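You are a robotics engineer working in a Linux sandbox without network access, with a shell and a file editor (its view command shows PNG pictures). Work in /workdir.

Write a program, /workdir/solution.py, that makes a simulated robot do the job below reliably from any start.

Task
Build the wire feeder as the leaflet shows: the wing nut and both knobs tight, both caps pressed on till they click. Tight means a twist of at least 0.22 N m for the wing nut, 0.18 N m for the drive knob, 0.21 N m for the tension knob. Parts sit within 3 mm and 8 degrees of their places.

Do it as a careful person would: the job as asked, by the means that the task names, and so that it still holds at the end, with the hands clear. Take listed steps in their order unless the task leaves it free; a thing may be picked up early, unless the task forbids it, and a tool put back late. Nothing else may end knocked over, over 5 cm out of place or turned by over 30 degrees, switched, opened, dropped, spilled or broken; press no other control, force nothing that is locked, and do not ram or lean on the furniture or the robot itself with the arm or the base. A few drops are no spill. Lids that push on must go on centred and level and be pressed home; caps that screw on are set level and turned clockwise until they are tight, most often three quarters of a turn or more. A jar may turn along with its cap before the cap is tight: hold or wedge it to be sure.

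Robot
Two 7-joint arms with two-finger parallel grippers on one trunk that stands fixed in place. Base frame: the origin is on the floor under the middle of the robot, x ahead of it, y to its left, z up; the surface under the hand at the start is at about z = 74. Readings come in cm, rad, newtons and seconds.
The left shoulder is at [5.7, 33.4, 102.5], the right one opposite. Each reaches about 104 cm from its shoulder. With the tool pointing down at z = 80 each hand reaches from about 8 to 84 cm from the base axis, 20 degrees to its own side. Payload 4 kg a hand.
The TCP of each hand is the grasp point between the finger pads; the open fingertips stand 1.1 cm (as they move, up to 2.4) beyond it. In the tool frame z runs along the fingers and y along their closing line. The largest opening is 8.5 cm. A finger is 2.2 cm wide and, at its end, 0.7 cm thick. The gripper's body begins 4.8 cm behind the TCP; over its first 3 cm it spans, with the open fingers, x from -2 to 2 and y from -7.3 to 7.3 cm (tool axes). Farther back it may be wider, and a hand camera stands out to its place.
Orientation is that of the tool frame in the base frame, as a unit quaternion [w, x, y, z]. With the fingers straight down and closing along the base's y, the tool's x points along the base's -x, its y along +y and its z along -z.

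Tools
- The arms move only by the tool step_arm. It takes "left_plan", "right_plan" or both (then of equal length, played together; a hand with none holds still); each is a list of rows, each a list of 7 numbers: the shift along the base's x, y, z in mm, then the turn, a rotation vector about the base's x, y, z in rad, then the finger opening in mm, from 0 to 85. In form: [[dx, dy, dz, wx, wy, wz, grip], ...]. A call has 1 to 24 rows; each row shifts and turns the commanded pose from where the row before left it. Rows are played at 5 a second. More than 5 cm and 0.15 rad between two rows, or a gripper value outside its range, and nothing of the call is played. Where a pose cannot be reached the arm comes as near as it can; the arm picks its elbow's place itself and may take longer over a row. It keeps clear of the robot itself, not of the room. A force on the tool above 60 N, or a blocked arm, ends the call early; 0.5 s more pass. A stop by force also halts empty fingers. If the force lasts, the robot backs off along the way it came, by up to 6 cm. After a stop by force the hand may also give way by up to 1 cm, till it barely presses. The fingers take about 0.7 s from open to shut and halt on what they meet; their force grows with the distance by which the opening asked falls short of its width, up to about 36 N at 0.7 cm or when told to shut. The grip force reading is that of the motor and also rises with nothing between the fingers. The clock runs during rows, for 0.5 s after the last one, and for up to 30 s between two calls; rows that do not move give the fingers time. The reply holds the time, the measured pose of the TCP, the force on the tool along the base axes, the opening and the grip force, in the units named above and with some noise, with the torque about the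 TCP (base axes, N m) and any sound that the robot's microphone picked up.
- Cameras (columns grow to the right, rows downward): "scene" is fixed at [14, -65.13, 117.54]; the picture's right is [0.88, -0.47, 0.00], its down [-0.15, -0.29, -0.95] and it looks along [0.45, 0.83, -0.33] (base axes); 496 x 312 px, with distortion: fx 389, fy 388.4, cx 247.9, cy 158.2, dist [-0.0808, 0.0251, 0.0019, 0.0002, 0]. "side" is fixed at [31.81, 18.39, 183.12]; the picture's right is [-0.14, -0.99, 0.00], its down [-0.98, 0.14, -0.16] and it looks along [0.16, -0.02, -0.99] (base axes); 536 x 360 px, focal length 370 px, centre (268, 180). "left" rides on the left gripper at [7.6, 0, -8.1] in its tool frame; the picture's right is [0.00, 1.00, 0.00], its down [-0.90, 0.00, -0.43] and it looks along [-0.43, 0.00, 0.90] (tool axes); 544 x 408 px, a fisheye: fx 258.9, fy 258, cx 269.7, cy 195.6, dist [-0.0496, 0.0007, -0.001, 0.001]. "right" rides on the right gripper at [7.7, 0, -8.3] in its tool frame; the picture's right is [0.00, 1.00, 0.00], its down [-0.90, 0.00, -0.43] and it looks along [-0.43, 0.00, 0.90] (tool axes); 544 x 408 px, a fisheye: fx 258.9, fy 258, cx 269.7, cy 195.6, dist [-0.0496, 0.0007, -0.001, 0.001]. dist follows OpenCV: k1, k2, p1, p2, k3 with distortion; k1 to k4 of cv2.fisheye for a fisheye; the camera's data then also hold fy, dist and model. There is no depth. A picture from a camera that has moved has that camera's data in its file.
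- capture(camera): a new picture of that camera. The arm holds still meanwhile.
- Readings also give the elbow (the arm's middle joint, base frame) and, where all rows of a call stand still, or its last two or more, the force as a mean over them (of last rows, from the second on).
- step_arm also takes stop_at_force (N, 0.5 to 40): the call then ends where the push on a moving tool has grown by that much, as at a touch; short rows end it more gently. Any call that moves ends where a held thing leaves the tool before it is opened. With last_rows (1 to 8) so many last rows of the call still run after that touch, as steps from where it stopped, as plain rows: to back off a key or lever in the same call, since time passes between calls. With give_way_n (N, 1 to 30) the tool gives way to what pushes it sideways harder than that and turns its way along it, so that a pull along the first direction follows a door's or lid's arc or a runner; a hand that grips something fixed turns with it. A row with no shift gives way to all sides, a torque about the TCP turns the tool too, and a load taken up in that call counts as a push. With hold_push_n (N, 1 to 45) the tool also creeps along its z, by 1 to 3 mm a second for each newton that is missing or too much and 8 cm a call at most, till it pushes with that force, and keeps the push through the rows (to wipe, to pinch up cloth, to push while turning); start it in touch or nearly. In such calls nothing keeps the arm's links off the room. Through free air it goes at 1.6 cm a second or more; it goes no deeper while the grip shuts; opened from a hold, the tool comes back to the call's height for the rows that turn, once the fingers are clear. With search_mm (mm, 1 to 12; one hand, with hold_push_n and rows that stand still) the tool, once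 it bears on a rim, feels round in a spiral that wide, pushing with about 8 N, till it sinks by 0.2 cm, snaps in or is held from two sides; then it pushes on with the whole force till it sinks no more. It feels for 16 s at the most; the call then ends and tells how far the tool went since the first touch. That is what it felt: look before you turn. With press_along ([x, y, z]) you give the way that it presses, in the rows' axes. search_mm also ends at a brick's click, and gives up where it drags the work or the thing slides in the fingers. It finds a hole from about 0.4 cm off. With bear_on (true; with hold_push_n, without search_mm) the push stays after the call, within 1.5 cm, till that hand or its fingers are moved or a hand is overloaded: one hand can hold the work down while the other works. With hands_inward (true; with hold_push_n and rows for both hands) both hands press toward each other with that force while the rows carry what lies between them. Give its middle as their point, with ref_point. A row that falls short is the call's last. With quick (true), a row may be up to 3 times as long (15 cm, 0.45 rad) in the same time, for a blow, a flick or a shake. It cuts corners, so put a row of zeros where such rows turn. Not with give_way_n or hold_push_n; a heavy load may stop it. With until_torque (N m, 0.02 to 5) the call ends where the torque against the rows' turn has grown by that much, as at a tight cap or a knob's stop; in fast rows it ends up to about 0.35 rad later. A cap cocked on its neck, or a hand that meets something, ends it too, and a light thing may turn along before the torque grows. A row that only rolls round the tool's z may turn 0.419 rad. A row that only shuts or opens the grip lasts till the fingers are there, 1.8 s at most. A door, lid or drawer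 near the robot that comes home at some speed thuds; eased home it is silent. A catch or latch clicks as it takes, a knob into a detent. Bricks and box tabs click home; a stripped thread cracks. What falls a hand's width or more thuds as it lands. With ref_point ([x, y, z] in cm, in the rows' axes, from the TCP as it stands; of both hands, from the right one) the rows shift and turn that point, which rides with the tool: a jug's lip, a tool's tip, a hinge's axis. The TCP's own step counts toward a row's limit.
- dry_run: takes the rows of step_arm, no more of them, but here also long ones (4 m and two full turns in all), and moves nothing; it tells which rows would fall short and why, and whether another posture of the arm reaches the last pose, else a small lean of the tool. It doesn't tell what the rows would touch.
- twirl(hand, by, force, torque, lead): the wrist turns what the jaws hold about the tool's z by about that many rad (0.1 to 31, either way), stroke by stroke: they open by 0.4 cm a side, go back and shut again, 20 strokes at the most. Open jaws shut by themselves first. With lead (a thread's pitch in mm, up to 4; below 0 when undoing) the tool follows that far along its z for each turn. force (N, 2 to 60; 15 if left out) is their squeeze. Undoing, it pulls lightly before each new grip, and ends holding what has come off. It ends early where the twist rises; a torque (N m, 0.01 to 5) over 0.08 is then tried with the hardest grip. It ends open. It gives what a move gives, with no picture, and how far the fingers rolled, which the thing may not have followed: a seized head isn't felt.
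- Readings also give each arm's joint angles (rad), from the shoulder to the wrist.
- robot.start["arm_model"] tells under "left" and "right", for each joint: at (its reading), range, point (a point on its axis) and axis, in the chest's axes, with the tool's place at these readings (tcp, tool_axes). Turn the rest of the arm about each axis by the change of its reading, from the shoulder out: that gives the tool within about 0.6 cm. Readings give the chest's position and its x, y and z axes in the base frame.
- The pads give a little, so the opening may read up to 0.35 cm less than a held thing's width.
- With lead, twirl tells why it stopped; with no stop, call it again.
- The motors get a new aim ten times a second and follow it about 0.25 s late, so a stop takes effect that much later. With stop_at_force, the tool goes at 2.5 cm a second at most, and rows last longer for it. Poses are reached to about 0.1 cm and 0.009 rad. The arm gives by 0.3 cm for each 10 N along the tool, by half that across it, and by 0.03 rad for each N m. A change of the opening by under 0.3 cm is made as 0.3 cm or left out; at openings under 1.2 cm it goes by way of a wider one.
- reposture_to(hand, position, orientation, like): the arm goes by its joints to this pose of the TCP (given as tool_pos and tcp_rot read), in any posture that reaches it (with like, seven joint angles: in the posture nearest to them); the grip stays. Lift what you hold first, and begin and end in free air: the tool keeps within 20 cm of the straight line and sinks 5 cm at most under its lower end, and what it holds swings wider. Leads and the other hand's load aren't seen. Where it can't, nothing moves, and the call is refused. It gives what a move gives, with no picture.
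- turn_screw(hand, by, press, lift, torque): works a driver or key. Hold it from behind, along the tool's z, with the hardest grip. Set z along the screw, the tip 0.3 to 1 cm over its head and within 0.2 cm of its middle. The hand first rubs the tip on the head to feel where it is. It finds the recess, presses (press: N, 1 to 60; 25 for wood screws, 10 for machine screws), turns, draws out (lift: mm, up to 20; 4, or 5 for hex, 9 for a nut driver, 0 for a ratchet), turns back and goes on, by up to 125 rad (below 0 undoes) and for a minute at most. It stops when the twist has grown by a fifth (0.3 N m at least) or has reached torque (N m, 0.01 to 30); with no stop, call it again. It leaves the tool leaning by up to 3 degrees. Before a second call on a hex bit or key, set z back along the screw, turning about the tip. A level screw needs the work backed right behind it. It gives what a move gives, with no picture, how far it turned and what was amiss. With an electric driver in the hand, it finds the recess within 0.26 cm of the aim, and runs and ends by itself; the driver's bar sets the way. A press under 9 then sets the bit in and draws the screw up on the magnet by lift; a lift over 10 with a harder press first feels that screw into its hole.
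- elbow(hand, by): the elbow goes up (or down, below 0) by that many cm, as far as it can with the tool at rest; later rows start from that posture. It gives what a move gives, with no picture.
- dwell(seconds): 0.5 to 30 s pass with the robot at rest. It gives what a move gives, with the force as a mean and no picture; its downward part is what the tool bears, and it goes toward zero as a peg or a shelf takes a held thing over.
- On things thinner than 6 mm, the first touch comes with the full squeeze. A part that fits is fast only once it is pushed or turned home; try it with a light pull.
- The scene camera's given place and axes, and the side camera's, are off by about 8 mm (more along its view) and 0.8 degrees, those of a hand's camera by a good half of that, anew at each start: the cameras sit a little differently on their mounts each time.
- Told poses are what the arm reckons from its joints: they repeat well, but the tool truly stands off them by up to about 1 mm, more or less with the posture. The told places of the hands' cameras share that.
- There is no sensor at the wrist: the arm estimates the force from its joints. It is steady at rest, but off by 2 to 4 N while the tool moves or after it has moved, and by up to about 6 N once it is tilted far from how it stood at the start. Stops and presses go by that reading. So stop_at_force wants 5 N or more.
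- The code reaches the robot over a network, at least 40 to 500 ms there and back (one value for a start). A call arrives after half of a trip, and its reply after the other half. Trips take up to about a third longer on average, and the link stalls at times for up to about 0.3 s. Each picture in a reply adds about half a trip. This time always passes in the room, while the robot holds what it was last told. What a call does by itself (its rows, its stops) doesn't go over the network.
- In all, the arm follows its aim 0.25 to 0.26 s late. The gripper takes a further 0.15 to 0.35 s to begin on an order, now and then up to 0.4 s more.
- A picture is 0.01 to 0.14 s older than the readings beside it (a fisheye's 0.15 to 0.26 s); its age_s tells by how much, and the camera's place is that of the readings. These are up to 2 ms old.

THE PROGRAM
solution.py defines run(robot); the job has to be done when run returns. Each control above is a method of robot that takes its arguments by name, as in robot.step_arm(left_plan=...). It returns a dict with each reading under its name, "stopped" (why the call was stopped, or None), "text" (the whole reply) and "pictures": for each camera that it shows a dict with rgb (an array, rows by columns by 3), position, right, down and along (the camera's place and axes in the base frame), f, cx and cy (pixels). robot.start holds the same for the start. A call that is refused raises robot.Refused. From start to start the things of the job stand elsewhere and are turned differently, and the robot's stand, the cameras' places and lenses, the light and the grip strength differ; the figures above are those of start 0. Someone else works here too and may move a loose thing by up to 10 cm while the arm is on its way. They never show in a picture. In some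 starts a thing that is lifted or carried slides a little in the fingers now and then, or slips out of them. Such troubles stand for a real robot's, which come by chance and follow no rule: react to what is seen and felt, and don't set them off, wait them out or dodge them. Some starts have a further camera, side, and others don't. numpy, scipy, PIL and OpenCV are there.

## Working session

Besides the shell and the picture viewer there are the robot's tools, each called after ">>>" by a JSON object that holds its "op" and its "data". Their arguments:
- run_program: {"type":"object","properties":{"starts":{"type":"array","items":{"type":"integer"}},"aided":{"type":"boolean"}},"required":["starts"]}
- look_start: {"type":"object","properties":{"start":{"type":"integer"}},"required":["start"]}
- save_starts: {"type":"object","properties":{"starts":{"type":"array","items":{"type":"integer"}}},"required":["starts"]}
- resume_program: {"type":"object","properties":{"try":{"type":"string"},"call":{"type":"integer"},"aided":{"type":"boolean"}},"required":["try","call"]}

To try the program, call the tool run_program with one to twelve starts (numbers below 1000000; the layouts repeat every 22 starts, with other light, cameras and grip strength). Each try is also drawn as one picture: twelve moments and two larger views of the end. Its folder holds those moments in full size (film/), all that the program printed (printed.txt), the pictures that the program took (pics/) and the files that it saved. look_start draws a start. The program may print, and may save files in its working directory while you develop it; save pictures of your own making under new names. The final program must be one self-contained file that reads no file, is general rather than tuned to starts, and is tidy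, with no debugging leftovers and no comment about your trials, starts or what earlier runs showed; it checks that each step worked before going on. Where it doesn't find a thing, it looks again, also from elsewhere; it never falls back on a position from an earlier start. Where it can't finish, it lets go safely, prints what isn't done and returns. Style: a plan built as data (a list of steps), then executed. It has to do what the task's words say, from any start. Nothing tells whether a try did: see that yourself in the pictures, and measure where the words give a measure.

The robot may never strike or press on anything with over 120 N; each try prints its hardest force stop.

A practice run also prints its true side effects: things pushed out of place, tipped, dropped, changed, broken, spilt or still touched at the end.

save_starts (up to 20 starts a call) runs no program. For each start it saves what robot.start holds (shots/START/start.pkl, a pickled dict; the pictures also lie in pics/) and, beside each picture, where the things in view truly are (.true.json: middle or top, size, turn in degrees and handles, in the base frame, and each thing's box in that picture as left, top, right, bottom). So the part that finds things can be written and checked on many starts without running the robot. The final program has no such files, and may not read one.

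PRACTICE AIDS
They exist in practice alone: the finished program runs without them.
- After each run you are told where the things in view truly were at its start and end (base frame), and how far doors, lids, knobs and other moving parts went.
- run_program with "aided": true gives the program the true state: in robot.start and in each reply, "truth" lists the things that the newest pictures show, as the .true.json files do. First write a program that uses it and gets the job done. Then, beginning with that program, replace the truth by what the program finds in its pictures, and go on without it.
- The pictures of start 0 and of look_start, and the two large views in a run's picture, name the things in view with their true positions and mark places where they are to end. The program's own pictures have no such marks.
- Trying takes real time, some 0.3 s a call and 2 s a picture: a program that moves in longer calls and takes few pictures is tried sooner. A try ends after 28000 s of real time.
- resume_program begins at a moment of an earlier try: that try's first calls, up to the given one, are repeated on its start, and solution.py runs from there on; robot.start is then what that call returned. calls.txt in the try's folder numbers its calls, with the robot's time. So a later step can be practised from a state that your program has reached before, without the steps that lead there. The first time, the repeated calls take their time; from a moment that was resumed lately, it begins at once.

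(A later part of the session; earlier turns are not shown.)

```bash
cd /workdir; cat src/g_build.py
```

```text
# ---------------------------------------------------------------- building

ATTEMPTS = 10
WING_LAG = 27     # the wings trail the pads by this angle as the nut is turned


class Builder:
    def __init__(self, robot):
        self.robot, self.bench = robot, Bench()
        self.hands = [Hand(robot, side) for side in ('left', 'right')]
        self.rng, self.whim = np.random.default_rng(0), 0.0
        self.move = None        # for which a part was last taken
        self.turns = 0.0        # that the part of this step has been given

    def planner(self, step):
        return Planner(self.hands, self.bench, step, self.rng, self.whim)

    def make_way(self, hand):
        for other in self.hands:
            if other is not hand:
                self.park(other)

    def travel(self, hand, goal):
        self.make_way(hand)
        hand.travel(goal, Room(self.bench))

    def park(self, hand):
        goal = np.multiply(PARK, (1, hand.sign, 1, hand.sign, 1))
        if length((hand.stance - goal)[:3]) > 2:
            hand.travel(goal, Room(self.bench))

    # ---- finding things

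    def tour(self, hand, stances):
        views = []
        hand.grip(8.5)
        for stance in stances:
            self.travel(hand, np.multiply(stance, (1, hand.sign, 1, hand.sign, 1), dtype=float))
            views.append(hand.look())
        return views

    @staticmethod
    def looks_round(hand, feeder):
        x, y = hand.pulled_in(np.array([*feeder[:3, 3], 0, 0]))[:2]
        return [(x, y * hand.sign, 96, yaw, 0) for yaw in (270, 180, 90, 0)]

    def calibrate(self, seen):
        """Finds the feeder, and with its help how each camera sits."""
        rough = self.bench.find_feeder([view for views in seen.values() for view in views])
        if rough is None:
            return
        feeders = []
        for hand in reversed(self.hands):
            views = seen[hand] + self.tour(hand, self.looks_round(hand, rough))
            hand.mount, feeder, misfit = calibrate(views, rough)
            if misfit > 1:
                return
            for view in views:
                view.mounted(hand.mount)
            feeders += [(sum(view.clarity(PINS, pose) for view in views[-4:]), pose)
                        for pose in (feeder, feeder @ turn(z=180))]
        self.bench.feeder = best_of(feeders)[1]

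    def survey(self, step, rounds=1):
        """Looks over the table in so many rounds, and in more as long as the step's part has not shown."""
        bench, part, seen = self.bench, step.part, {hand: [] for hand in self.hands}
        for number, looks in enumerate((FIRST_LOOKS, None, MORE_LOOKS), 1):
            for hand in self.hands:
                if looks or bench.feeder is not None:
                    seen[hand] += self.tour(hand, looks or self.looks_round(hand, bench.feeder))
            views = [view for views in seen.values() for view in views]
            if bench.feeder is None:
                self.calibrate(seen)
            elif number < 3:
                bench.follow_feeder(views)
            if bench.feeder is not None and number >= min(rounds, 3):
                bench.sight(views)
                if part in bench.met:
                    bench.check_pin(step, views, 1.45 * SURE if number < 3 or part in bench.loose else SURE)
                bench.map(views)
                if part in bench.loose or part in bench.fitted:
                    return
                bench.doubts[part] += 1
        raise Trouble(f'the {"feeder" if bench.feeder is None else part.name} was not found')

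    def locate(self, hand, part):
        """Looks at the loose part from close by; tells whether it lies about as it was thought to."""
        bench = self.bench
        view, known = bench.explain(hand.look(), [part]), bench.loose.pop(part)
        matches = [(weight, *view.match(part, part.middle(known), attitude, 2.0 if bench.doubts[part] else 1.5))
                   for weight, attitude in bench.attitudes(part)]
        least = SURE if part.foot(known) < TABLE + 0.5 else 0.7 * SURE      # the feeder is a busy background
        _, pose = best_of((score * (1 if tilted_alike(pose, known) else 0.78 * weight), pose)
                          for weight, score, pose in matches if weight * score > least)
        if pose is None:
            bench.misses.append((part, known))
            raise Trouble(f'the {part.name} is not where it was')
        if abs(pose[2, 2]) > 0.99 and part.period:
            turns = range(0, 360, part.period)
            pose = min((pose @ turn(z=angle) for angle in turns), key=lambda turned: np.abs(turned - known).sum())
        elif abs(pose[2, 2]) > 0.99 and tilted_alike(pose, known):
            pose = shift(*(pose - known)[:3, 3]) @ known
        bench.loose[part] = pose
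        bench.map([view], pose[:3, 3], radius=10)
        return length(carried(pose, part.shape.corners) - carried(known, part.shape.corners)).max() < 0.7

    # ---- moving parts

    def choose(self, step):
        """The best move that the arm can really make."""
        for move in self.planner(step).options():
            self.make_way(move.hand)
            poses = [self.bench.loose[move.step.part] @ move.grip.pose, move.target @ move.grip.pose]
            if move.then:
                poses += [move.target @ move.then.grip.pose, move.then.target @ move.then.grip.pose]
            if move.hand.can_visit(*map(move.hand.stance_for, poses)):
                return move
        raise Trouble(f'no way to take the {step.part.name} was found')

    def fetch(self, step):
        """Takes up the part so that it can be fitted; if need be, it is first set down at a better place."""
        for _ in range(10):
            move = self.choose(step)
            hand, part = move.hand, move.step.part
            hand.opening = move.grip.hold.width + OPEN
            self.travel(hand, raised(hand.stance_for(self.bench.loose[part] @ move.grip.pose), HOVER))
            if self.locate(hand, part) and self.take(move):
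                if move.seats:
                    return move
                self.put_down(move)
        raise Trouble(f'the {step.part.name} could not be taken up')

    def take(self, move):
        """Shuts the fingers on the part under the hand; tells whether they hold it well."""
        hand, grip, part = move.hand, move.grip, move.step.part
        pose = self.bench.loose[part]
        if self.planner(move.step).cost(hand, pose, grip, grip.spare) == np.inf:
            return False
        stance = stance_of(pose @ grip.pose, hand.stance[3])
        hand.opening = grip.hold.width + grip.spare
        hand.move(raised(stance, HOVER - 1))
        if hand.lower(stance, force=9, step=0.5) > 0.25:
            return self.back_off(hand, part)
        hand.settle(stance)
        hand.grip(0)
        held = inverse(hand.pose) @ pose
        good = max(0.6, grip.hold.width - (1.5 if grip.rough else 0.45)) < hand.width < grip.hold.width + 0.35
        if good and move.seats:
            view = self.bench.explain(hand.look(), [part])
            seen = self.held_pose(hand, view, part, held)
            held = held if seen is None and view.screens(part, pose) else seen
            good = held is not None and abs(hand.width - grip.hold.width) < 0.22
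            good = good and abs((held @ grip.pose)[0, 3]) < (0.15 if move.step.lead else 0.3)
        if not good:
            return self.back_off(hand, part, grip.hold.width + grip.spare)
        hand.load, self.move = (part, held), move
        del self.bench.loose[part]
        return True

    def back_off(self, hand, part, opening=0.0):
        """Leaves a part that the fingers may have disturbed."""
        empty = hand.width < 0.3
        hand.grip(max(opening, hand.opening))
        hand.move(raised(hand.stance, 3), step=1)
        self.bench.misses.append((part, self.bench.loose[part]))
        if empty:
            raise Trouble(f'the fingers did not find the {part.name}')
        self.bench.doubts[part] = max(1, self.bench.doubts[part])
        self.whim += 0.5
        return False

    @staticmethod
    def held_pose(hand, view, part, expected):
        """The pose in the tool frame at which the view shows the held part; None if it does not."""
        freedoms, angles = (SLIDE + SPIN, range(-24, 25, 12)) if part in (ROLL, WING_NUT) else (SLIDE, (0,))
        start = hand.pose @ expected
        found = view.search(part.shape, [start @ turn(z=angle) for angle in angles], 0.8)
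        fits = [view.fit(part.shape, pose, freedoms) for pose in (start, *found)]
        score, pose = best_of((view.likeness(part, pose) / (1 + 2 * length((pose - start)[:3, 3]) ** 2), pose)
                              for pose in fits)
        if score < 0.7 * SURE:
            return None
        if part.holds[0].yaws is ALONG_Y:
            pose = pose @ turn(z=wrapped(heading(hand.pose) - heading(pose), 180))
        return inverse(hand.pose) @ pose

    def put_down(self, move):
        """Lowers the held part onto the table and leaves it there."""
        hand, (part, held) = move.hand, move.hand.load
        stance = hand.stance_for(move.target @ inverse(held))
        self.travel(hand, raised(stance, 4))
        if all(hand.lower(raised(stance, -0.3), force=6, step=0.3) > 1.5 for _ in range(2)):
            raise Trouble(f'the {part.name} met something as it was set down')
        if move.then and self.shift_grip(move.then):
            return self.put_down(move.then)
        self.let_go(hand, OPEN)
        self.bench.loose[part], self.bench.doubts[part] = settled(part, move.target), 1
        hand.move(raised(hand.stance, 3), step=1)

    def shift_grip(self, move):
        """Swings the hand about the lying part, with the fingers so close to it that it cannot roll away;
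        tells whether they hold it again."""
        hand, grip, (part, held) = move.hand, move.grip, move.hand.load
        pose = hand.pose @ held
        pose = shift(z=TABLE + grip.attitude[2, 3] - pose[2, 3]) @ pose
        self.let_go(hand, 0.3)
        hand.move(*(stance_of(pose @ replace(grip, pitch=pitch).pose, hand.stance[3])
                    for pitch in np.linspace(hand.stance[4], grip.pitch, 20)))
        hand.grip(0)
        if abs(hand.width - grip.hold.width) < 0.4:
            hand.load, self.move = (part, inverse(hand.pose) @ pose), move
        return bool(hand.load)

    @staticmethod
    def let_go(hand, extra):
        hand.load = None
        hand.grip(hand.width + extra)

    # ---- fitting parts

    def aim(self, step, move):
        """Brings the held part over its pin; gives the stance at which it will rest."""
        hand, (part, held) = move.hand, move.hand.load
        target = inverse(self.bench.feeder) @ move.target
        above = step.rim + 0.7 - target[2, 3]
        self.travel(hand, raised(hand.stance_for(move.target @ inverse(held)), above))
        view = hand.look()
        again = self.held_pose(hand, view, part, held)
        if again is None or length((again - held)[:3, 3]) > 0.45:
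            raise Trouble(f'the {part.name} has shifted in the fingers')
        held = shift(*0.35 * (held - again)[:3, 3]) @ again
        hand.load = part, held
        feeder = self.bench.feeder_in(view, [(part.shape, hand.pose @ held)])
        stance = stance_of(feeder @ target @ inverse(held), hand.stance[3])
        hand.settle(raised(stance, above - 0.3))
        return stance

    @staticmethod
    def insert(step, hand, stance):
        """Lowers the part over its pin; where it catches, the hand feels for the hole."""
        part, held = hand.load
        depth = step.rim - step.seat - step.loose

        def goes_down(over, slack=0.0):
            goal = np.array([*over[:2], stance[2] - 0.25, *twisted[3:]])
            return any(hand.lower(goal, force=7, step=0.3) < 0.25 + min(0.5, depth / 2) + slack for _ in range(2))

        for twist in (0, 0, *step.twists):
            twisted = stance_of(tool_pose(stance) @ held @ turn(z=twist) @ inverse(held), stance[3])
            if twist:
                hand.move(np.array([*twisted[:2], hand.stance[2] + 0.15, *twisted[3:]]))
            if goes_down(twisted):
                return
            sank = hand.push(8, rows=2, search_mm=4)
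            if goes_down(hand.stance, 0.3 if sank else 0.0):
                return
        raise Trouble(f'the {part.name} would not go on')

    def place(self, step):
        """Puts the part on its pin; gives the hand that did it."""
        move = self.fetch(step)
        hand = move.hand
        stance = self.aim(step, move)
        for each in self.hands:
            each.clicked = False
        self.insert(step, hand, stance)
        self.bench.fitted[step.part] = step.pose @ turn(z=heading(move.target) - heading(self.bench.feeder))
        self.let_go(hand, RELEASE)
        hand.move(raised(hand.stance, 5), step=1)
        return hand

    def on_pin(self, hand, step):
        """The pose at which the part shows on its pin, from where the hand is."""
        view = hand.look()
        score, pose = seated(step, view, self.bench.feeder_in(view))
        if score < 0.7 * SURE:
            del self.bench.fitted[step.part]
            raise Trouble(f'the {step.part.name} does not show on its pin')
        return pose

    def come_over(self, hand, step, grip):
        """Brings the hand over the part on its pin; gives the part's pose."""
        self.travel(hand, raised(hand.stance_for(shift(*(self.bench.feeder @ step.pose)[:3, 3]) @ grip.pose), 5))
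        return self.on_pin(hand, step)

    def tighten(self, step):
        """Turns the part clockwise, stroke by stroke, till it has three times borne well over the twist asked for."""
        part, ways = step.part, self.planner(step).turnings()
        if not ways:
            raise Trouble(f'no hand has room to turn the {part.name}')
        hand, grip, last_yaw = ways[0]
        hand.opening = wide = part.shape.size[0] + 1.2
        pose = self.come_over(hand, step, replace(grip, yaw=last_yaw - 30))
        top, expected = self.bench.feeder[2, 3] + step.seat + step.loose, step.loose / step.lead
        resists, proofs, fast = False, 0, 8 if grip.pitch else 20

        def stance_at(yaw):
            height = top - step.lead * min(self.turns, expected)
            return stance_of(shift(*pose[:2, 3], height) @ replace(grip, yaw=yaw).pose, yaw)

        def first_yaw(across):
            """The wings have to lie along the pads."""
            return last_yaw - (last_yaw - across) % 180 if part is WING_NUT else last_yaw

        start = first_yaw(heading(pose) + 90)
        hand.move(raised(stance_at(start), 4))
        if hand.lower(stance_at(start), force=9) > 0.25:
            raise Trouble(f'the fingers did not get round the {part.name}')
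        for _ in range(int(360 * (expected + 3) / min(last_yaw - grip.yaw, 180)) + 20):
            hand.settle(stance_at(start))
            hand.grip(0)
            if hand.width < grip.hold.width - 0.4:
                self.bench.misses.append((part, self.bench.feeder @ self.bench.fitted.pop(part)))
                raise Trouble(f'the fingers did not get hold of the {part.name}')
            limit = step.torque * (1.85 if self.turns < expected + 1.5 else 1.4)      # weak fingers slip early
            if resists or self.turns > expected - 1.1:
                resists = hand.creep(stance_at, grip.yaw, 4 if part is WING_NUT else 7, limit)
            else:
                resists = hand.roll(stance_at, grip.yaw, fast, until_torque=0.45)
            self.turns += (start - hand.stance[3]) / 360
            twist = hand.twist
            hand.grip(wide)
            twist -= hand.twist         # the reading's offset stays the same while the arm is at rest
            proofs += twist > 0.75 * limit and self.turns > expected / 2
            if proofs == 3:
                wings = hand.stance[3] + 90 + WING_LAG
                self.bench.fitted[part] = step.pose @ turn(z=wings - heading(self.bench.feeder))
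                hand.move(raised(hand.stance, 5), step=1)
                return hand
            start = first_yaw(hand.stance[3] + (WING_LAG / 2 if resists or proofs else 0))
            hand.roll(stance_at, start + 4, fast)
        raise Trouble(f'the {part.name} did not come tight')

    def press(self, step):
        """Presses the cap home with the shut fingertips."""
        ways = self.planner(step).pressings()
        if not ways:
            raise Trouble(f'no hand has room to press the {step.part.name}')
        hand, grip = ways[0]
        hand.opening = 3.0
        pose = self.come_over(hand, step, grip)
        on_top = hand.stance_for(shift(*pose[:2, 3], self.bench.feeder[2, 3] + step.seat) @ grip.pose)
        hand.grip(0)
        hand.settle(raised(on_top, 1.2))
        hand.lower(raised(on_top, -0.3), force=7, step=0.3)
        for force in (15, 22, 30, 38):
            hand.push(force)
            if any(hand.clicked for hand in self.hands):
                hand.move(raised(on_top, 5), step=1)
                hand.grip(3.0)
                return hand
        raise Trouble(f'the {step.part.name} did not click')

    # ---- carrying out the plan

    def lay_down(self, hand):
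        """Sets the held part on the nearest free place, lying as it did when it was taken."""
        planner, grip = self.planner(self.move.step), self.move.grip
        for places in planner.free_places(grip.attitude, hand.stance):
            for move in planner.moves([(0, hand, grip)], places)[:3]:
                if hand.can_visit(hand.stance_for(move.target @ grip.pose)):
                    self.bench.misses.append((planner.part, move.target))
                    return self.put_down(move)
        hand.lower(raised(hand.stance, TABLE - hand.stance[2]), force=6)
        self.let_go(hand, RELEASE)

    def recover(self):
        """Frees the hands of what they hold or touch, and lifts them straight up."""
        for hand in self.hands:
            if hand.load:
                hand.move(raised(hand.stance, 0.5))
                self.lay_down(hand)
            elif hand.opening < hand.width - 0.5:
                self.let_go(hand, RELEASE)
            height = hand.stance[2] - TABLE
            if height < 26:
                hand.move(raised(hand.stance, max(3, 18 - height)))

    def carry_out(self, step):
        """Does the step and checks it, with several attempts; tells whether it is done."""
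        bench, part, self.turns = self.bench, step.part, 0.0
        for attempt in range(ATTEMPTS):
            self.whim = 0.7 * min(attempt, 4)
            try:
                if attempt:
                    self.recover()
                if attempt or part not in bench.loose:
                    self.survey(step, rounds=attempt)
                hand = None if part in bench.fitted else self.place(step)
                if step.lead:
                    hand = self.tighten(step)
                if step.clicks:
                    hand = self.press(step)
                if hand:
                    self.on_pin(hand, step)
                return True
            except (Trouble, self.robot.Refused) as trouble:
                print(trouble)
                bench.doubts[part] += 1
        return False

    def withdraw(self):
        """Takes both hands away, empty."""
        for _ in range(3):
            try:
                self.recover()
                for hand in self.hands:
                    self.park(hand)
                return
            except (Trouble, self.robot.Refused) as trouble:
                print(trouble)


def run(robot):
    builder = Builder(robot)
    for number, step in enumerate(PLAN):
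        if not builder.carry_out(step):
            print('Not done:', ', '.join(step.part.name for step in PLAN[number:]))
            break
    builder.withdraw()
```

```bash
cd /workdir; cat src/a_head.py src/b_shapes.py
```

```text
"""Builds the wire feeder of the leaflet from the loose parts on the table.

Lengths are in cm, forces in N, torques in N m and angles in degrees. A pose is a 4 x 4 matrix.
"""
from collections import Counter
from dataclasses import dataclass, replace
from functools import cached_property, lru_cache
from itertools import groupby, islice, product

import cv2
import numpy as np
from scipy.ndimage import gaussian_filter1d, maximum_filter1d
from scipy.optimize import least_squares, linear_sum_assignment
from scipy.spatial import ConvexHull
from scipy.spatial.transform import Rotation

TABLE = 74.0          # height of the table top
PLATE = 4.8           # height of the feeder's top plate over the table


class Trouble(Exception):
    """A step did not work out as it should."""


# ---------------------------------------------------------------- poses

def shift(x=0.0, y=0.0, z=0.0):
    pose = np.eye(4)
    pose[:3, 3] = x, y, z
    return pose


def turn(x=0.0, y=0.0, z=0.0):
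    """A turn by this rotation vector."""
    pose = np.eye(4)
    pose[:3, :3] = cv2.Rodrigues(np.radians([x, y, z]))[0]
    return pose


def inverse(pose):
    return np.linalg.inv(pose)


def carried(pose, points):
    return np.asarray(points) @ pose[:3, :3].T + pose[:3, 3]


def heading(pose):
    """The turn about the vertical of a pose whose y axis is level."""
    return np.degrees(np.arctan2(-pose[0, 1], pose[1, 1]))


def tilt_of(pose):
    return np.degrees(np.arccos(np.clip(pose[2, 2], -1, 1)))


def tilted_alike(pose, other):
    """Whether a thing is tilted the same way and as high up at both poses."""
    return length(pose[2] - other[2]) < 0.25


def wrapped(angle, period=360):
    return (angle + period / 2) % period - period / 2


def length(vector):
    return np.linalg.norm(vector, axis=-1)


def unit(vector):
    return vector / (length(vector)[..., None] + 1e-12)


# ---------------------------------------------------------------- shapes

def ring(radius, z, x=0.0, y=0.0):
    angle = np.radians(np.arange(0, 360, 12))
    return np.c_[x + radius * np.cos(angle), y + radius * np.sin(angle), np.full(len(angle), z)]


def turned(*profile, at=(0.0, 0.0)):
    """Corners of a solid of revolution; the profile lists (radius, height)."""
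    return np.vstack([ring(radius, z, *at) for radius, z in profile])


def cylinder(radius, bottom, top, at=(0.0, 0.0)):
    return turned((radius, bottom), (radius, top), at=at)


def prism(outline, bottom, top):
    return np.array([(x, y, z) for z in (bottom, top) for x, y in outline], float)


def box(xs, ys, zs):
    return prism([(x, y) for x in xs for y in ys], *zs)


def square(side, z):
    return np.array([(-1, -1, 0), (1, -1, 0), (1, 1, 0), (-1, 1, 0)]) * side / 2 + (0, 0, z)


class Shape:
    """Convex solids, each given by its corners, with loops (rims of holes) drawn on their faces.

    A loop runs anticlockwise when seen from outside.
    """

    def __init__(self, solids, loops=(), spacing=0.15):
        self.solids, self.loops, self.spacing = solids, loops, spacing
        self.corners = np.vstack(solids)
        self.middle = (self.corners.min(0) + self.corners.max(0)) / 2
        self.size = np.sort(np.ptp(self.corners, axis=0))[::-1]
        self.hulls = [ConvexHull(solid) for solid in solids]
        self.planes = [np.unique(hull.equations.round(6), axis=0) for hull in self.hulls]

    def contains(self, points):
        return np.any([(points @ p[:, :3].T + p[:, 3]).max(1) < -0.01 for p in self.planes], axis=0)

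    def hides(self, points, eye, margin=-0.02):
        """Which points lie behind this shape, grown by the margin, as seen from the eye."""
        hidden = np.zeros(len(points), bool)
        for planes in self.planes:
            outside = points @ planes[:, :3].T + planes[:, 3] - margin
            rate = (eye - points) @ planes[:, :3].T + 1e-12
            crossing = -outside / rate
            enter = np.where(rate < 0, crossing, 0).max(1).clip(0)
            hidden |= enter < np.where(rate > 0, crossing, 1).min(1).clip(None, 1)
        return hidden

    def along_lines(self, lines):
        samples = []
        for a, b, *normals in lines:
            count = max(1, round(length(b - a) / self.spacing))
            samples += [(a + (b - a) * (i + 0.5) / count, unit(b - a), *normals) for i in range(count)]
        return np.array(samples).reshape(-1, 4, 3)

    @cached_property
    def wires(self):
        """For each solid: points along its edges, with their directions and the normals of the two faces."""
        wires = []
        for hull in self.hulls:
            normals = hull.equations[:, :3]
            wires.append(self.along_lines([(*hull.points[np.delete(hull.simplices[i], k)], normals[i], normals[j])
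                                           for i, others in enumerate(hull.neighbors) for k, j in enumerate(others)
                                           if i < j and normals[i] @ normals[j] < 0.9999]))
        return wires

    @cached_property
    def skins(self):
        """For each solid: its corners and points along its edges."""
        return [np.vstack([solid, wire[:, 0]]) if len(solid) < 30 else solid
                for solid, wire in zip(self.solids, self.wires)]

    @cached_property
    def edges(self):
        """The wires that lie on the outside and the loops, with marks for sharp edges and for loops."""
        lines = []
        for loop in self.loops:
            normal = unit(np.cross(loop[1] - loop[0], loop[2] - loop[1]))
            lines += [(a, b, normal, normal) for a, b in zip(loop, np.roll(loop, 1, 0))]
        point, along, first, second = np.vstack([*self.wires, self.along_lines(lines)]).transpose(1, 0, 2)
        step, cosine = 0.05 * (first - second), (first * second).sum(1)
        flush = (self.contains(point + step) | self.contains(point - step)) & (cosine < 0.5)
        flush &= ~self.contains(point + 0.05 * (first + second))
        keep = ~flush & ~self.contains(point)
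        return point[keep], along[keep], first[keep], second[keep], cosine[keep] < 0.75, cosine[keep] > 0.9999

    def outline(self, eye):
        """Points and directions of the edges that show from the eye, and which of them belong to loops."""
        point, along, first, second, sharp, looped = self.edges
        sight = eye - point
        facing = (sight * first).sum(1) > 0, (sight * second).sum(1) > 0
        shown = np.flatnonzero(np.where(sharp | looped, facing[0] | facing[1], facing[0] != facing[1]))
        shown = shown[~self.hides(point[shown], eye)]
        return point[shown], along[shown], looped[shown]


ANY_WAY, ALONG_Y, ALONG_X = tuple(range(0, 360, 15)), (0, 180), (90, 270)     # yaws of the tool over a hold


@dataclass(frozen=True)
class Hold:
    """A place where the fingers may take a part."""
    width: float          # between the fingers
    tip: float            # height of the fingertips over what the part rests on
    yaws: tuple = ANY_WAY
    at: tuple = (0, 0)
    asides: tuple = (0,)  # how far the part may sit from the middle of the pads
    steep: float = 60     # the hand's pitch at which the pads' lower corners have come right under the place


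@dataclass(eq=False)
class Part:
    """A part in its own frame: z runs up its bore from the face that it rests on."""
    name: str
    shape: Shape
    tint: tuple           # its colour: logarithms of red over green and of blue over green
    holds: list           # it is fitted by the first; the others serve to move it on the table
    period: int           # it looks the same after this turn about z; 0 if it is round
    tumbles: tuple        # the other ways in which it can lie: its tilt, and its roll about its own z
    side_tint: tuple = None     # its colour as it lies on its side, if that is another one

    def resting(self, attitude):
        """The part, turned like this and set on a surface at height 0."""
        return shift(z=-self.foot(attitude)) @ attitude

    def tipped(self, tilt, roll):
        """The part at rest with its top tipped toward -x."""
        return self.resting(turn(y=-tilt) @ turn(z=roll))

    @cached_property
    def attitudes(self):
        """The ways in which it can lie on a level surface; upright comes first."""
        return [self.tipped(*tumble) for tumble in ((0, 0), *self.tumbles)]

    @cached_property
    def leanings(self):
        """The ways in which it can lean or lie on other things."""
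        tilts = range(30, max(tilt for tilt, _ in self.tumbles), 30)
        leans = [(tilt, roll) for roll in range(0, self.period or 1, 90) for tilt in tilts
                 if all(length(np.subtract(tumble, (tilt, roll))) > 12 for tumble in self.tumbles)]
        return [self.tipped(*lean) for lean in leans] + [shift(z=height) for height in (0.8, 1.6, 2.4)]

    def attitude_near(self, pose):
        return max(self.attitudes, key=lambda attitude: attitude[2, :3] @ pose[2, :3])

    def attitude_of(self, pose):
        """How the part lies at this pose, whatever its place and heading."""
        x, y = pose[:2, 2]
        yaw = heading(pose) if np.hypot(x, y) < 0.1 else np.degrees(np.arctan2(-y, -x))
        return self.resting(turn(z=-yaw) @ shift(*-pose[:3, 3]) @ pose)

    def foot(self, pose):
        return carried(pose, self.shape.corners)[:, 2].min()

    def middle(self, pose):
        return carried(pose, self.shape.middle)


def washer_shape(radius, height, bore, *more):
    loops = [ring(r, height) for r in (bore, *more)] + [ring(r, 0)[::-1] for r in (bore, *more)]
    return Shape([cylinder(radius, 0, height)], loops)


def knob_shape(stem, head, neck, height, bore):
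    return Shape([cylinder(stem, 0, neck), cylinder(head, neck, height)], [ring(bore, height), ring(bore, 0)[::-1]])


def cap_shape(radius, height, bore):
    dome = turned((radius, 0), (radius, height - 0.35), (0.85 * radius, height - 0.17), (0.5 * radius, height - 0.04),
                  (0.1, height))
    return Shape([dome], [ring(bore, 0)[::-1]])


def guide_shape(*spout):
    """A block with a round spout; its profile lists (radius, x)."""
    tube = carried(shift(z=1.6) @ turn(y=90), turned(*spout))
    return Shape([box((-1.1, 1.1), (-0.8, 0.8), (0, 2.6)), tube], [square(0.85, 0)[::-1]])


def wing_nut_shape():
    wing = prism([(0.7, 0.1), (0.8, 0.1), (1.8, 1.05), (1.8, 1.8), (1.6, 2.0), (1.3, 2.0), (0.7, 1.1)], -0.15, 0.15)
    wings = [carried(turn(z=angle) @ turn(x=90), wing) for angle in (90, -90)]
    return Shape([cylinder(0.8, 0, 1.1), *wings], [ring(0.43, 1.1), ring(0.43, 0)[::-1]], 0.1)


def arm_shape():
    """The origin lies in the hole for the stud; the hole for the pivot pin lies along -x."""
    bar = prism([(-9.8, -0.8), (-9.5, -1.1), (0.8, -1.1), (1.1, -0.8), (1.1, 0.8), (0.8, 1.1), (-9.5, 1.1),
                 (-9.8, 0.8)], 0, 1)
    tab = prism([(-6.7, -1.1), (-5.5, -3.8), (-4.9, -4.3), (-4.1, -4.3), (-3.5, -3.8), (-2.3, -1.1)], 0, 1)
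    return Shape([bar, tab, cylinder(0.5, 1, 3, at=(-4.5, -3.3))], [ring(0.44, 1), ring(0.44, 1, x=-8.7)], 0.25)


def spool_shape():
    solids = [cylinder(5, 0, 0.4), cylinder(4.4, 0.4, 4), cylinder(5, 4, 4.4), cylinder(1.7, 4.4, 5.8)]
    return Shape(solids, [ring(4.2, 4.4), ring(2.2, 4.4), ring(0.85, 5.8)], 0.4)


def roll_shape():
    return Shape([turned((1.48, 0), (1.48, 1.1), (1.42, 1.2))], [square(0.85, 1.2), square(0.85, 0)[::-1]], 0.1)


ON_EDGE = ((90, 0),)
CAP_TUMBLES = ((90, 0), (180, 0))
KNOB_TUMBLES = ((69, 0), (90, 0), (180, 0))
GUIDE_TUMBLES = ((90, 90), (90, -90), (180, 0))
NUT_TUMBLES = ((90, 0), (90, 19), (90, -19), (123, 0), (180, 0))

DISC = Part('brake disc', washer_shape(2.2, 1.0, 0.85), (0.34, -0.33), [Hold(4.4, 0.15)], 0, ON_EDGE)
SPOOL = Part('spool', spool_shape(), (0.04, -0.04), [Hold(3.4, 4.65)], 0, ON_EDGE, (0.3, -0.35))
WASHER = Part('spool washer', washer_shape(1.8, 1.0, 0.48), (-0.57, -0.43), [Hold(3.6, 0.15)], 0, ON_EDGE)
SPRING = Part('brake spring', washer_shape(0.86, 2.0, 0.67), (0.05, -0.08), [Hold(1.75, 0.5)], 0, ON_EDGE)
WING_NUT = Part('wing nut', wing_nut_shape(), (0.03, -0.06), [Hold(1.6, 0.3, ALONG_X)], 180, NUT_TUMBLES)
INLET = Part('inlet guide', guide_shape((0.3, -1.1), (0.75, -2.5)), (0.02, -0.07),
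             [Hold(1.6, 1.0, ALONG_Y), Hold(3.6, 0.6, ALONG_X, (-0.7, 0))], 360, (*GUIDE_TUMBLES, (90, 180)))
OUTLET = Part('outlet guide', guide_shape((0.5, 1.1), (0.5, 2.1), (0.25, 2.9)), (0.2, -0.7),
              [Hold(1.6, 1.0, ALONG_Y), Hold(4.0, 0.6, ALONG_X, (0.9, 0))], 360, (*GUIDE_TUMBLES, (90, 0)))
SPACER = Part('shaft spacer', washer_shape(1.1, 1.0, 0.66), (-0.19, 0.34), [Hold(2.2, 0.15)], 0, ON_EDGE)
ROLL = Part('drive roll', roll_shape(), (0.0, 0.0), [Hold(3.0, 0.15)], 90, ON_EDGE)
DRIVE_KNOB = Part('drive knob', knob_shape(0.72, 1.3, 1.4, 2.8, 0.37), (0.0, 0.0), [Hold(2.6, 1.3)], 0,
                  KNOB_TUMBLES, (0.18, -0.35))
ARM = Part('pressure arm', arm_shape(), (0.21, -1.0),
           [Hold(2.2, 0.15, ALONG_Y, (-0.5, 0)), Hold(2.2, 0.15, ALONG_Y, (-8.3, 0)),
            Hold(1.0, 1.3, at=(-4.5, -3.3))], 360, ((90, 90), (153, 90)))
ROLLER = Part('pressure roller', washer_shape(1.45, 1.2, 0.57, 1.19), (0.38, -0.1),
              [Hold(2.9, 0.15, asides=(0.7, -0.7))], 0, ON_EDGE)
PIVOT_CAP = Part('pivot cap', cap_shape(1.0, 1.55, 0.4), (-0.05, 0.05), [Hold(2.0, 0.15)], 0, CAP_TUMBLES)
ROLLER_CAP = Part('roller cap', cap_shape(0.85, 1.4, 0.5), (-0.74, 0.0), [Hold(1.7, 0.15)], 0, CAP_TUMBLES)
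TENSION_KNOB = Part('tension knob', knob_shape(0.85, 1.6, 1.55, 3.0, 0.45), (0.9, -0.09), [Hold(3.2, 1.4)], 0,
                    KNOB_TUMBLES, (0.65, -0.4))
PARTS = (DISC, SPOOL, WASHER, SPRING, WING_NUT, INLET, OUTLET, SPACER, ROLL, DRIVE_KNOB, ARM, ROLLER, PIVOT_CAP,
         ROLLER_CAP, TENSION_KNOB)

# The feeder's frame: the origin is in the middle of its top plate, and the wire runs along x.
SPINDLE, INLET_PEG, OUTLET_PEG = (-7.5, 0), (2.8, 0), (11.2, 0)
SHAFT, PIVOT_PIN, ROLLER_PIN, STUD = (7.0, -1.55), (2.8, 4.85), (7.0, 1.55), (11.5, 4.85)
TOP_PLATE = Shape([box((-13.78, 13.78), (-6.97, 6.97), (-0.01, 0))], spacing=0.7)
PINS = Shape([cylinder(0.77, 0, 6.7, SPINDLE), cylinder(0.39, 6.7, 11.2, SPINDLE), cylinder(0.6, 0, 1, SHAFT),
              cylinder(0.4, 1, 3.3, SHAFT), cylinder(0.4, 0, 1.9, PIVOT_PIN), cylinder(0.38, 0, 2.4, STUD),
              box((2.4, 3.2), (-0.4, 0.4), (0, 0.85)), box((10.8, 11.6), (-0.4, 0.4), (0, 0.85))], spacing=0.3)
HOUSING = Shape([box((-14, 14), (-7.2, 7.2), (-PLATE, -0.1))], spacing=1.0)


def fingertip(opening):
    """How far the fingertips stand beyond the TCP; they swing on links as they open."""
    return np.sqrt(5.71 ** 2 - (opening / 2 - 0.55) ** 2) - 3.25


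@lru_cache(maxsize=None)
def finger_shape(opening):
    """Both fingers with their links, in the tool frame."""
    inner, tip = opening / 2, fingertip(opening)
    pad = np.vstack([box((-1.1, 1.1), (inner, inner + 0.75), (tip - 1, tip)),
                     box((-1.1, 1.1), (inner, inner + 1.4), (tip - 3.8, tip - 1))])
    link = np.vstack([box((-1.4, 1.4), (inner, inner + 2.3), (tip - 4.6, tip - 3.8)),
                      box((-1.9, 1.9), (1, min(7.3, inner + 4.6)), (-7.5, -5.8))])
    return Shape([solid * (1, side, 1) for solid in (pad, link) for side in (1, -1)], spacing=0.4)


def pad_edges(opening):
    """Points and directions of those edges of the finger pads that stand out in a hand's picture."""
    inner, tip = opening / 2, fingertip(opening)
    path = np.array([(-1, inner, tip - 3.2), (-1, inner, tip), (1, inner, tip), (1, inner + 0.75, tip)])
    samples = [((a + (b - a) * part) * (1, side, 1), unit(b - a) * (1, side, 1))
               for side in (1, -1) for a, b in zip(path, path[1:]) for part in np.linspace(0.25, 0.75, 6)]
    return np.array(samples).transpose(1, 0, 2)


PALM = Shape([box((-2, 2), (-4.3, 4.3), (-10, -4.8))])
HAND = Shape([*PALM.solids, box((-4, 4), (-4, 4), (-31, -10)), box((-5.6, -2), (-3, 3), (-11.8, -8.2)),
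              box((2, 9.6), (-1.6, 1.6), (-11.5, -7.5)), box((2, 7.6), (-4.5, 4.5), (-16, -13.8))], spacing=1.0)


@lru_cache(maxsize=None)
def hand_points(opening):
    """Points all over the hand, in the tool frame."""
    palm = [(x, y, -4.8) for x in np.linspace(-2, 2, 9) for y in np.linspace(-4, 4, 17)]
    return np.vstack([*finger_shape(opening).skins, *HAND.skins, palm])
```

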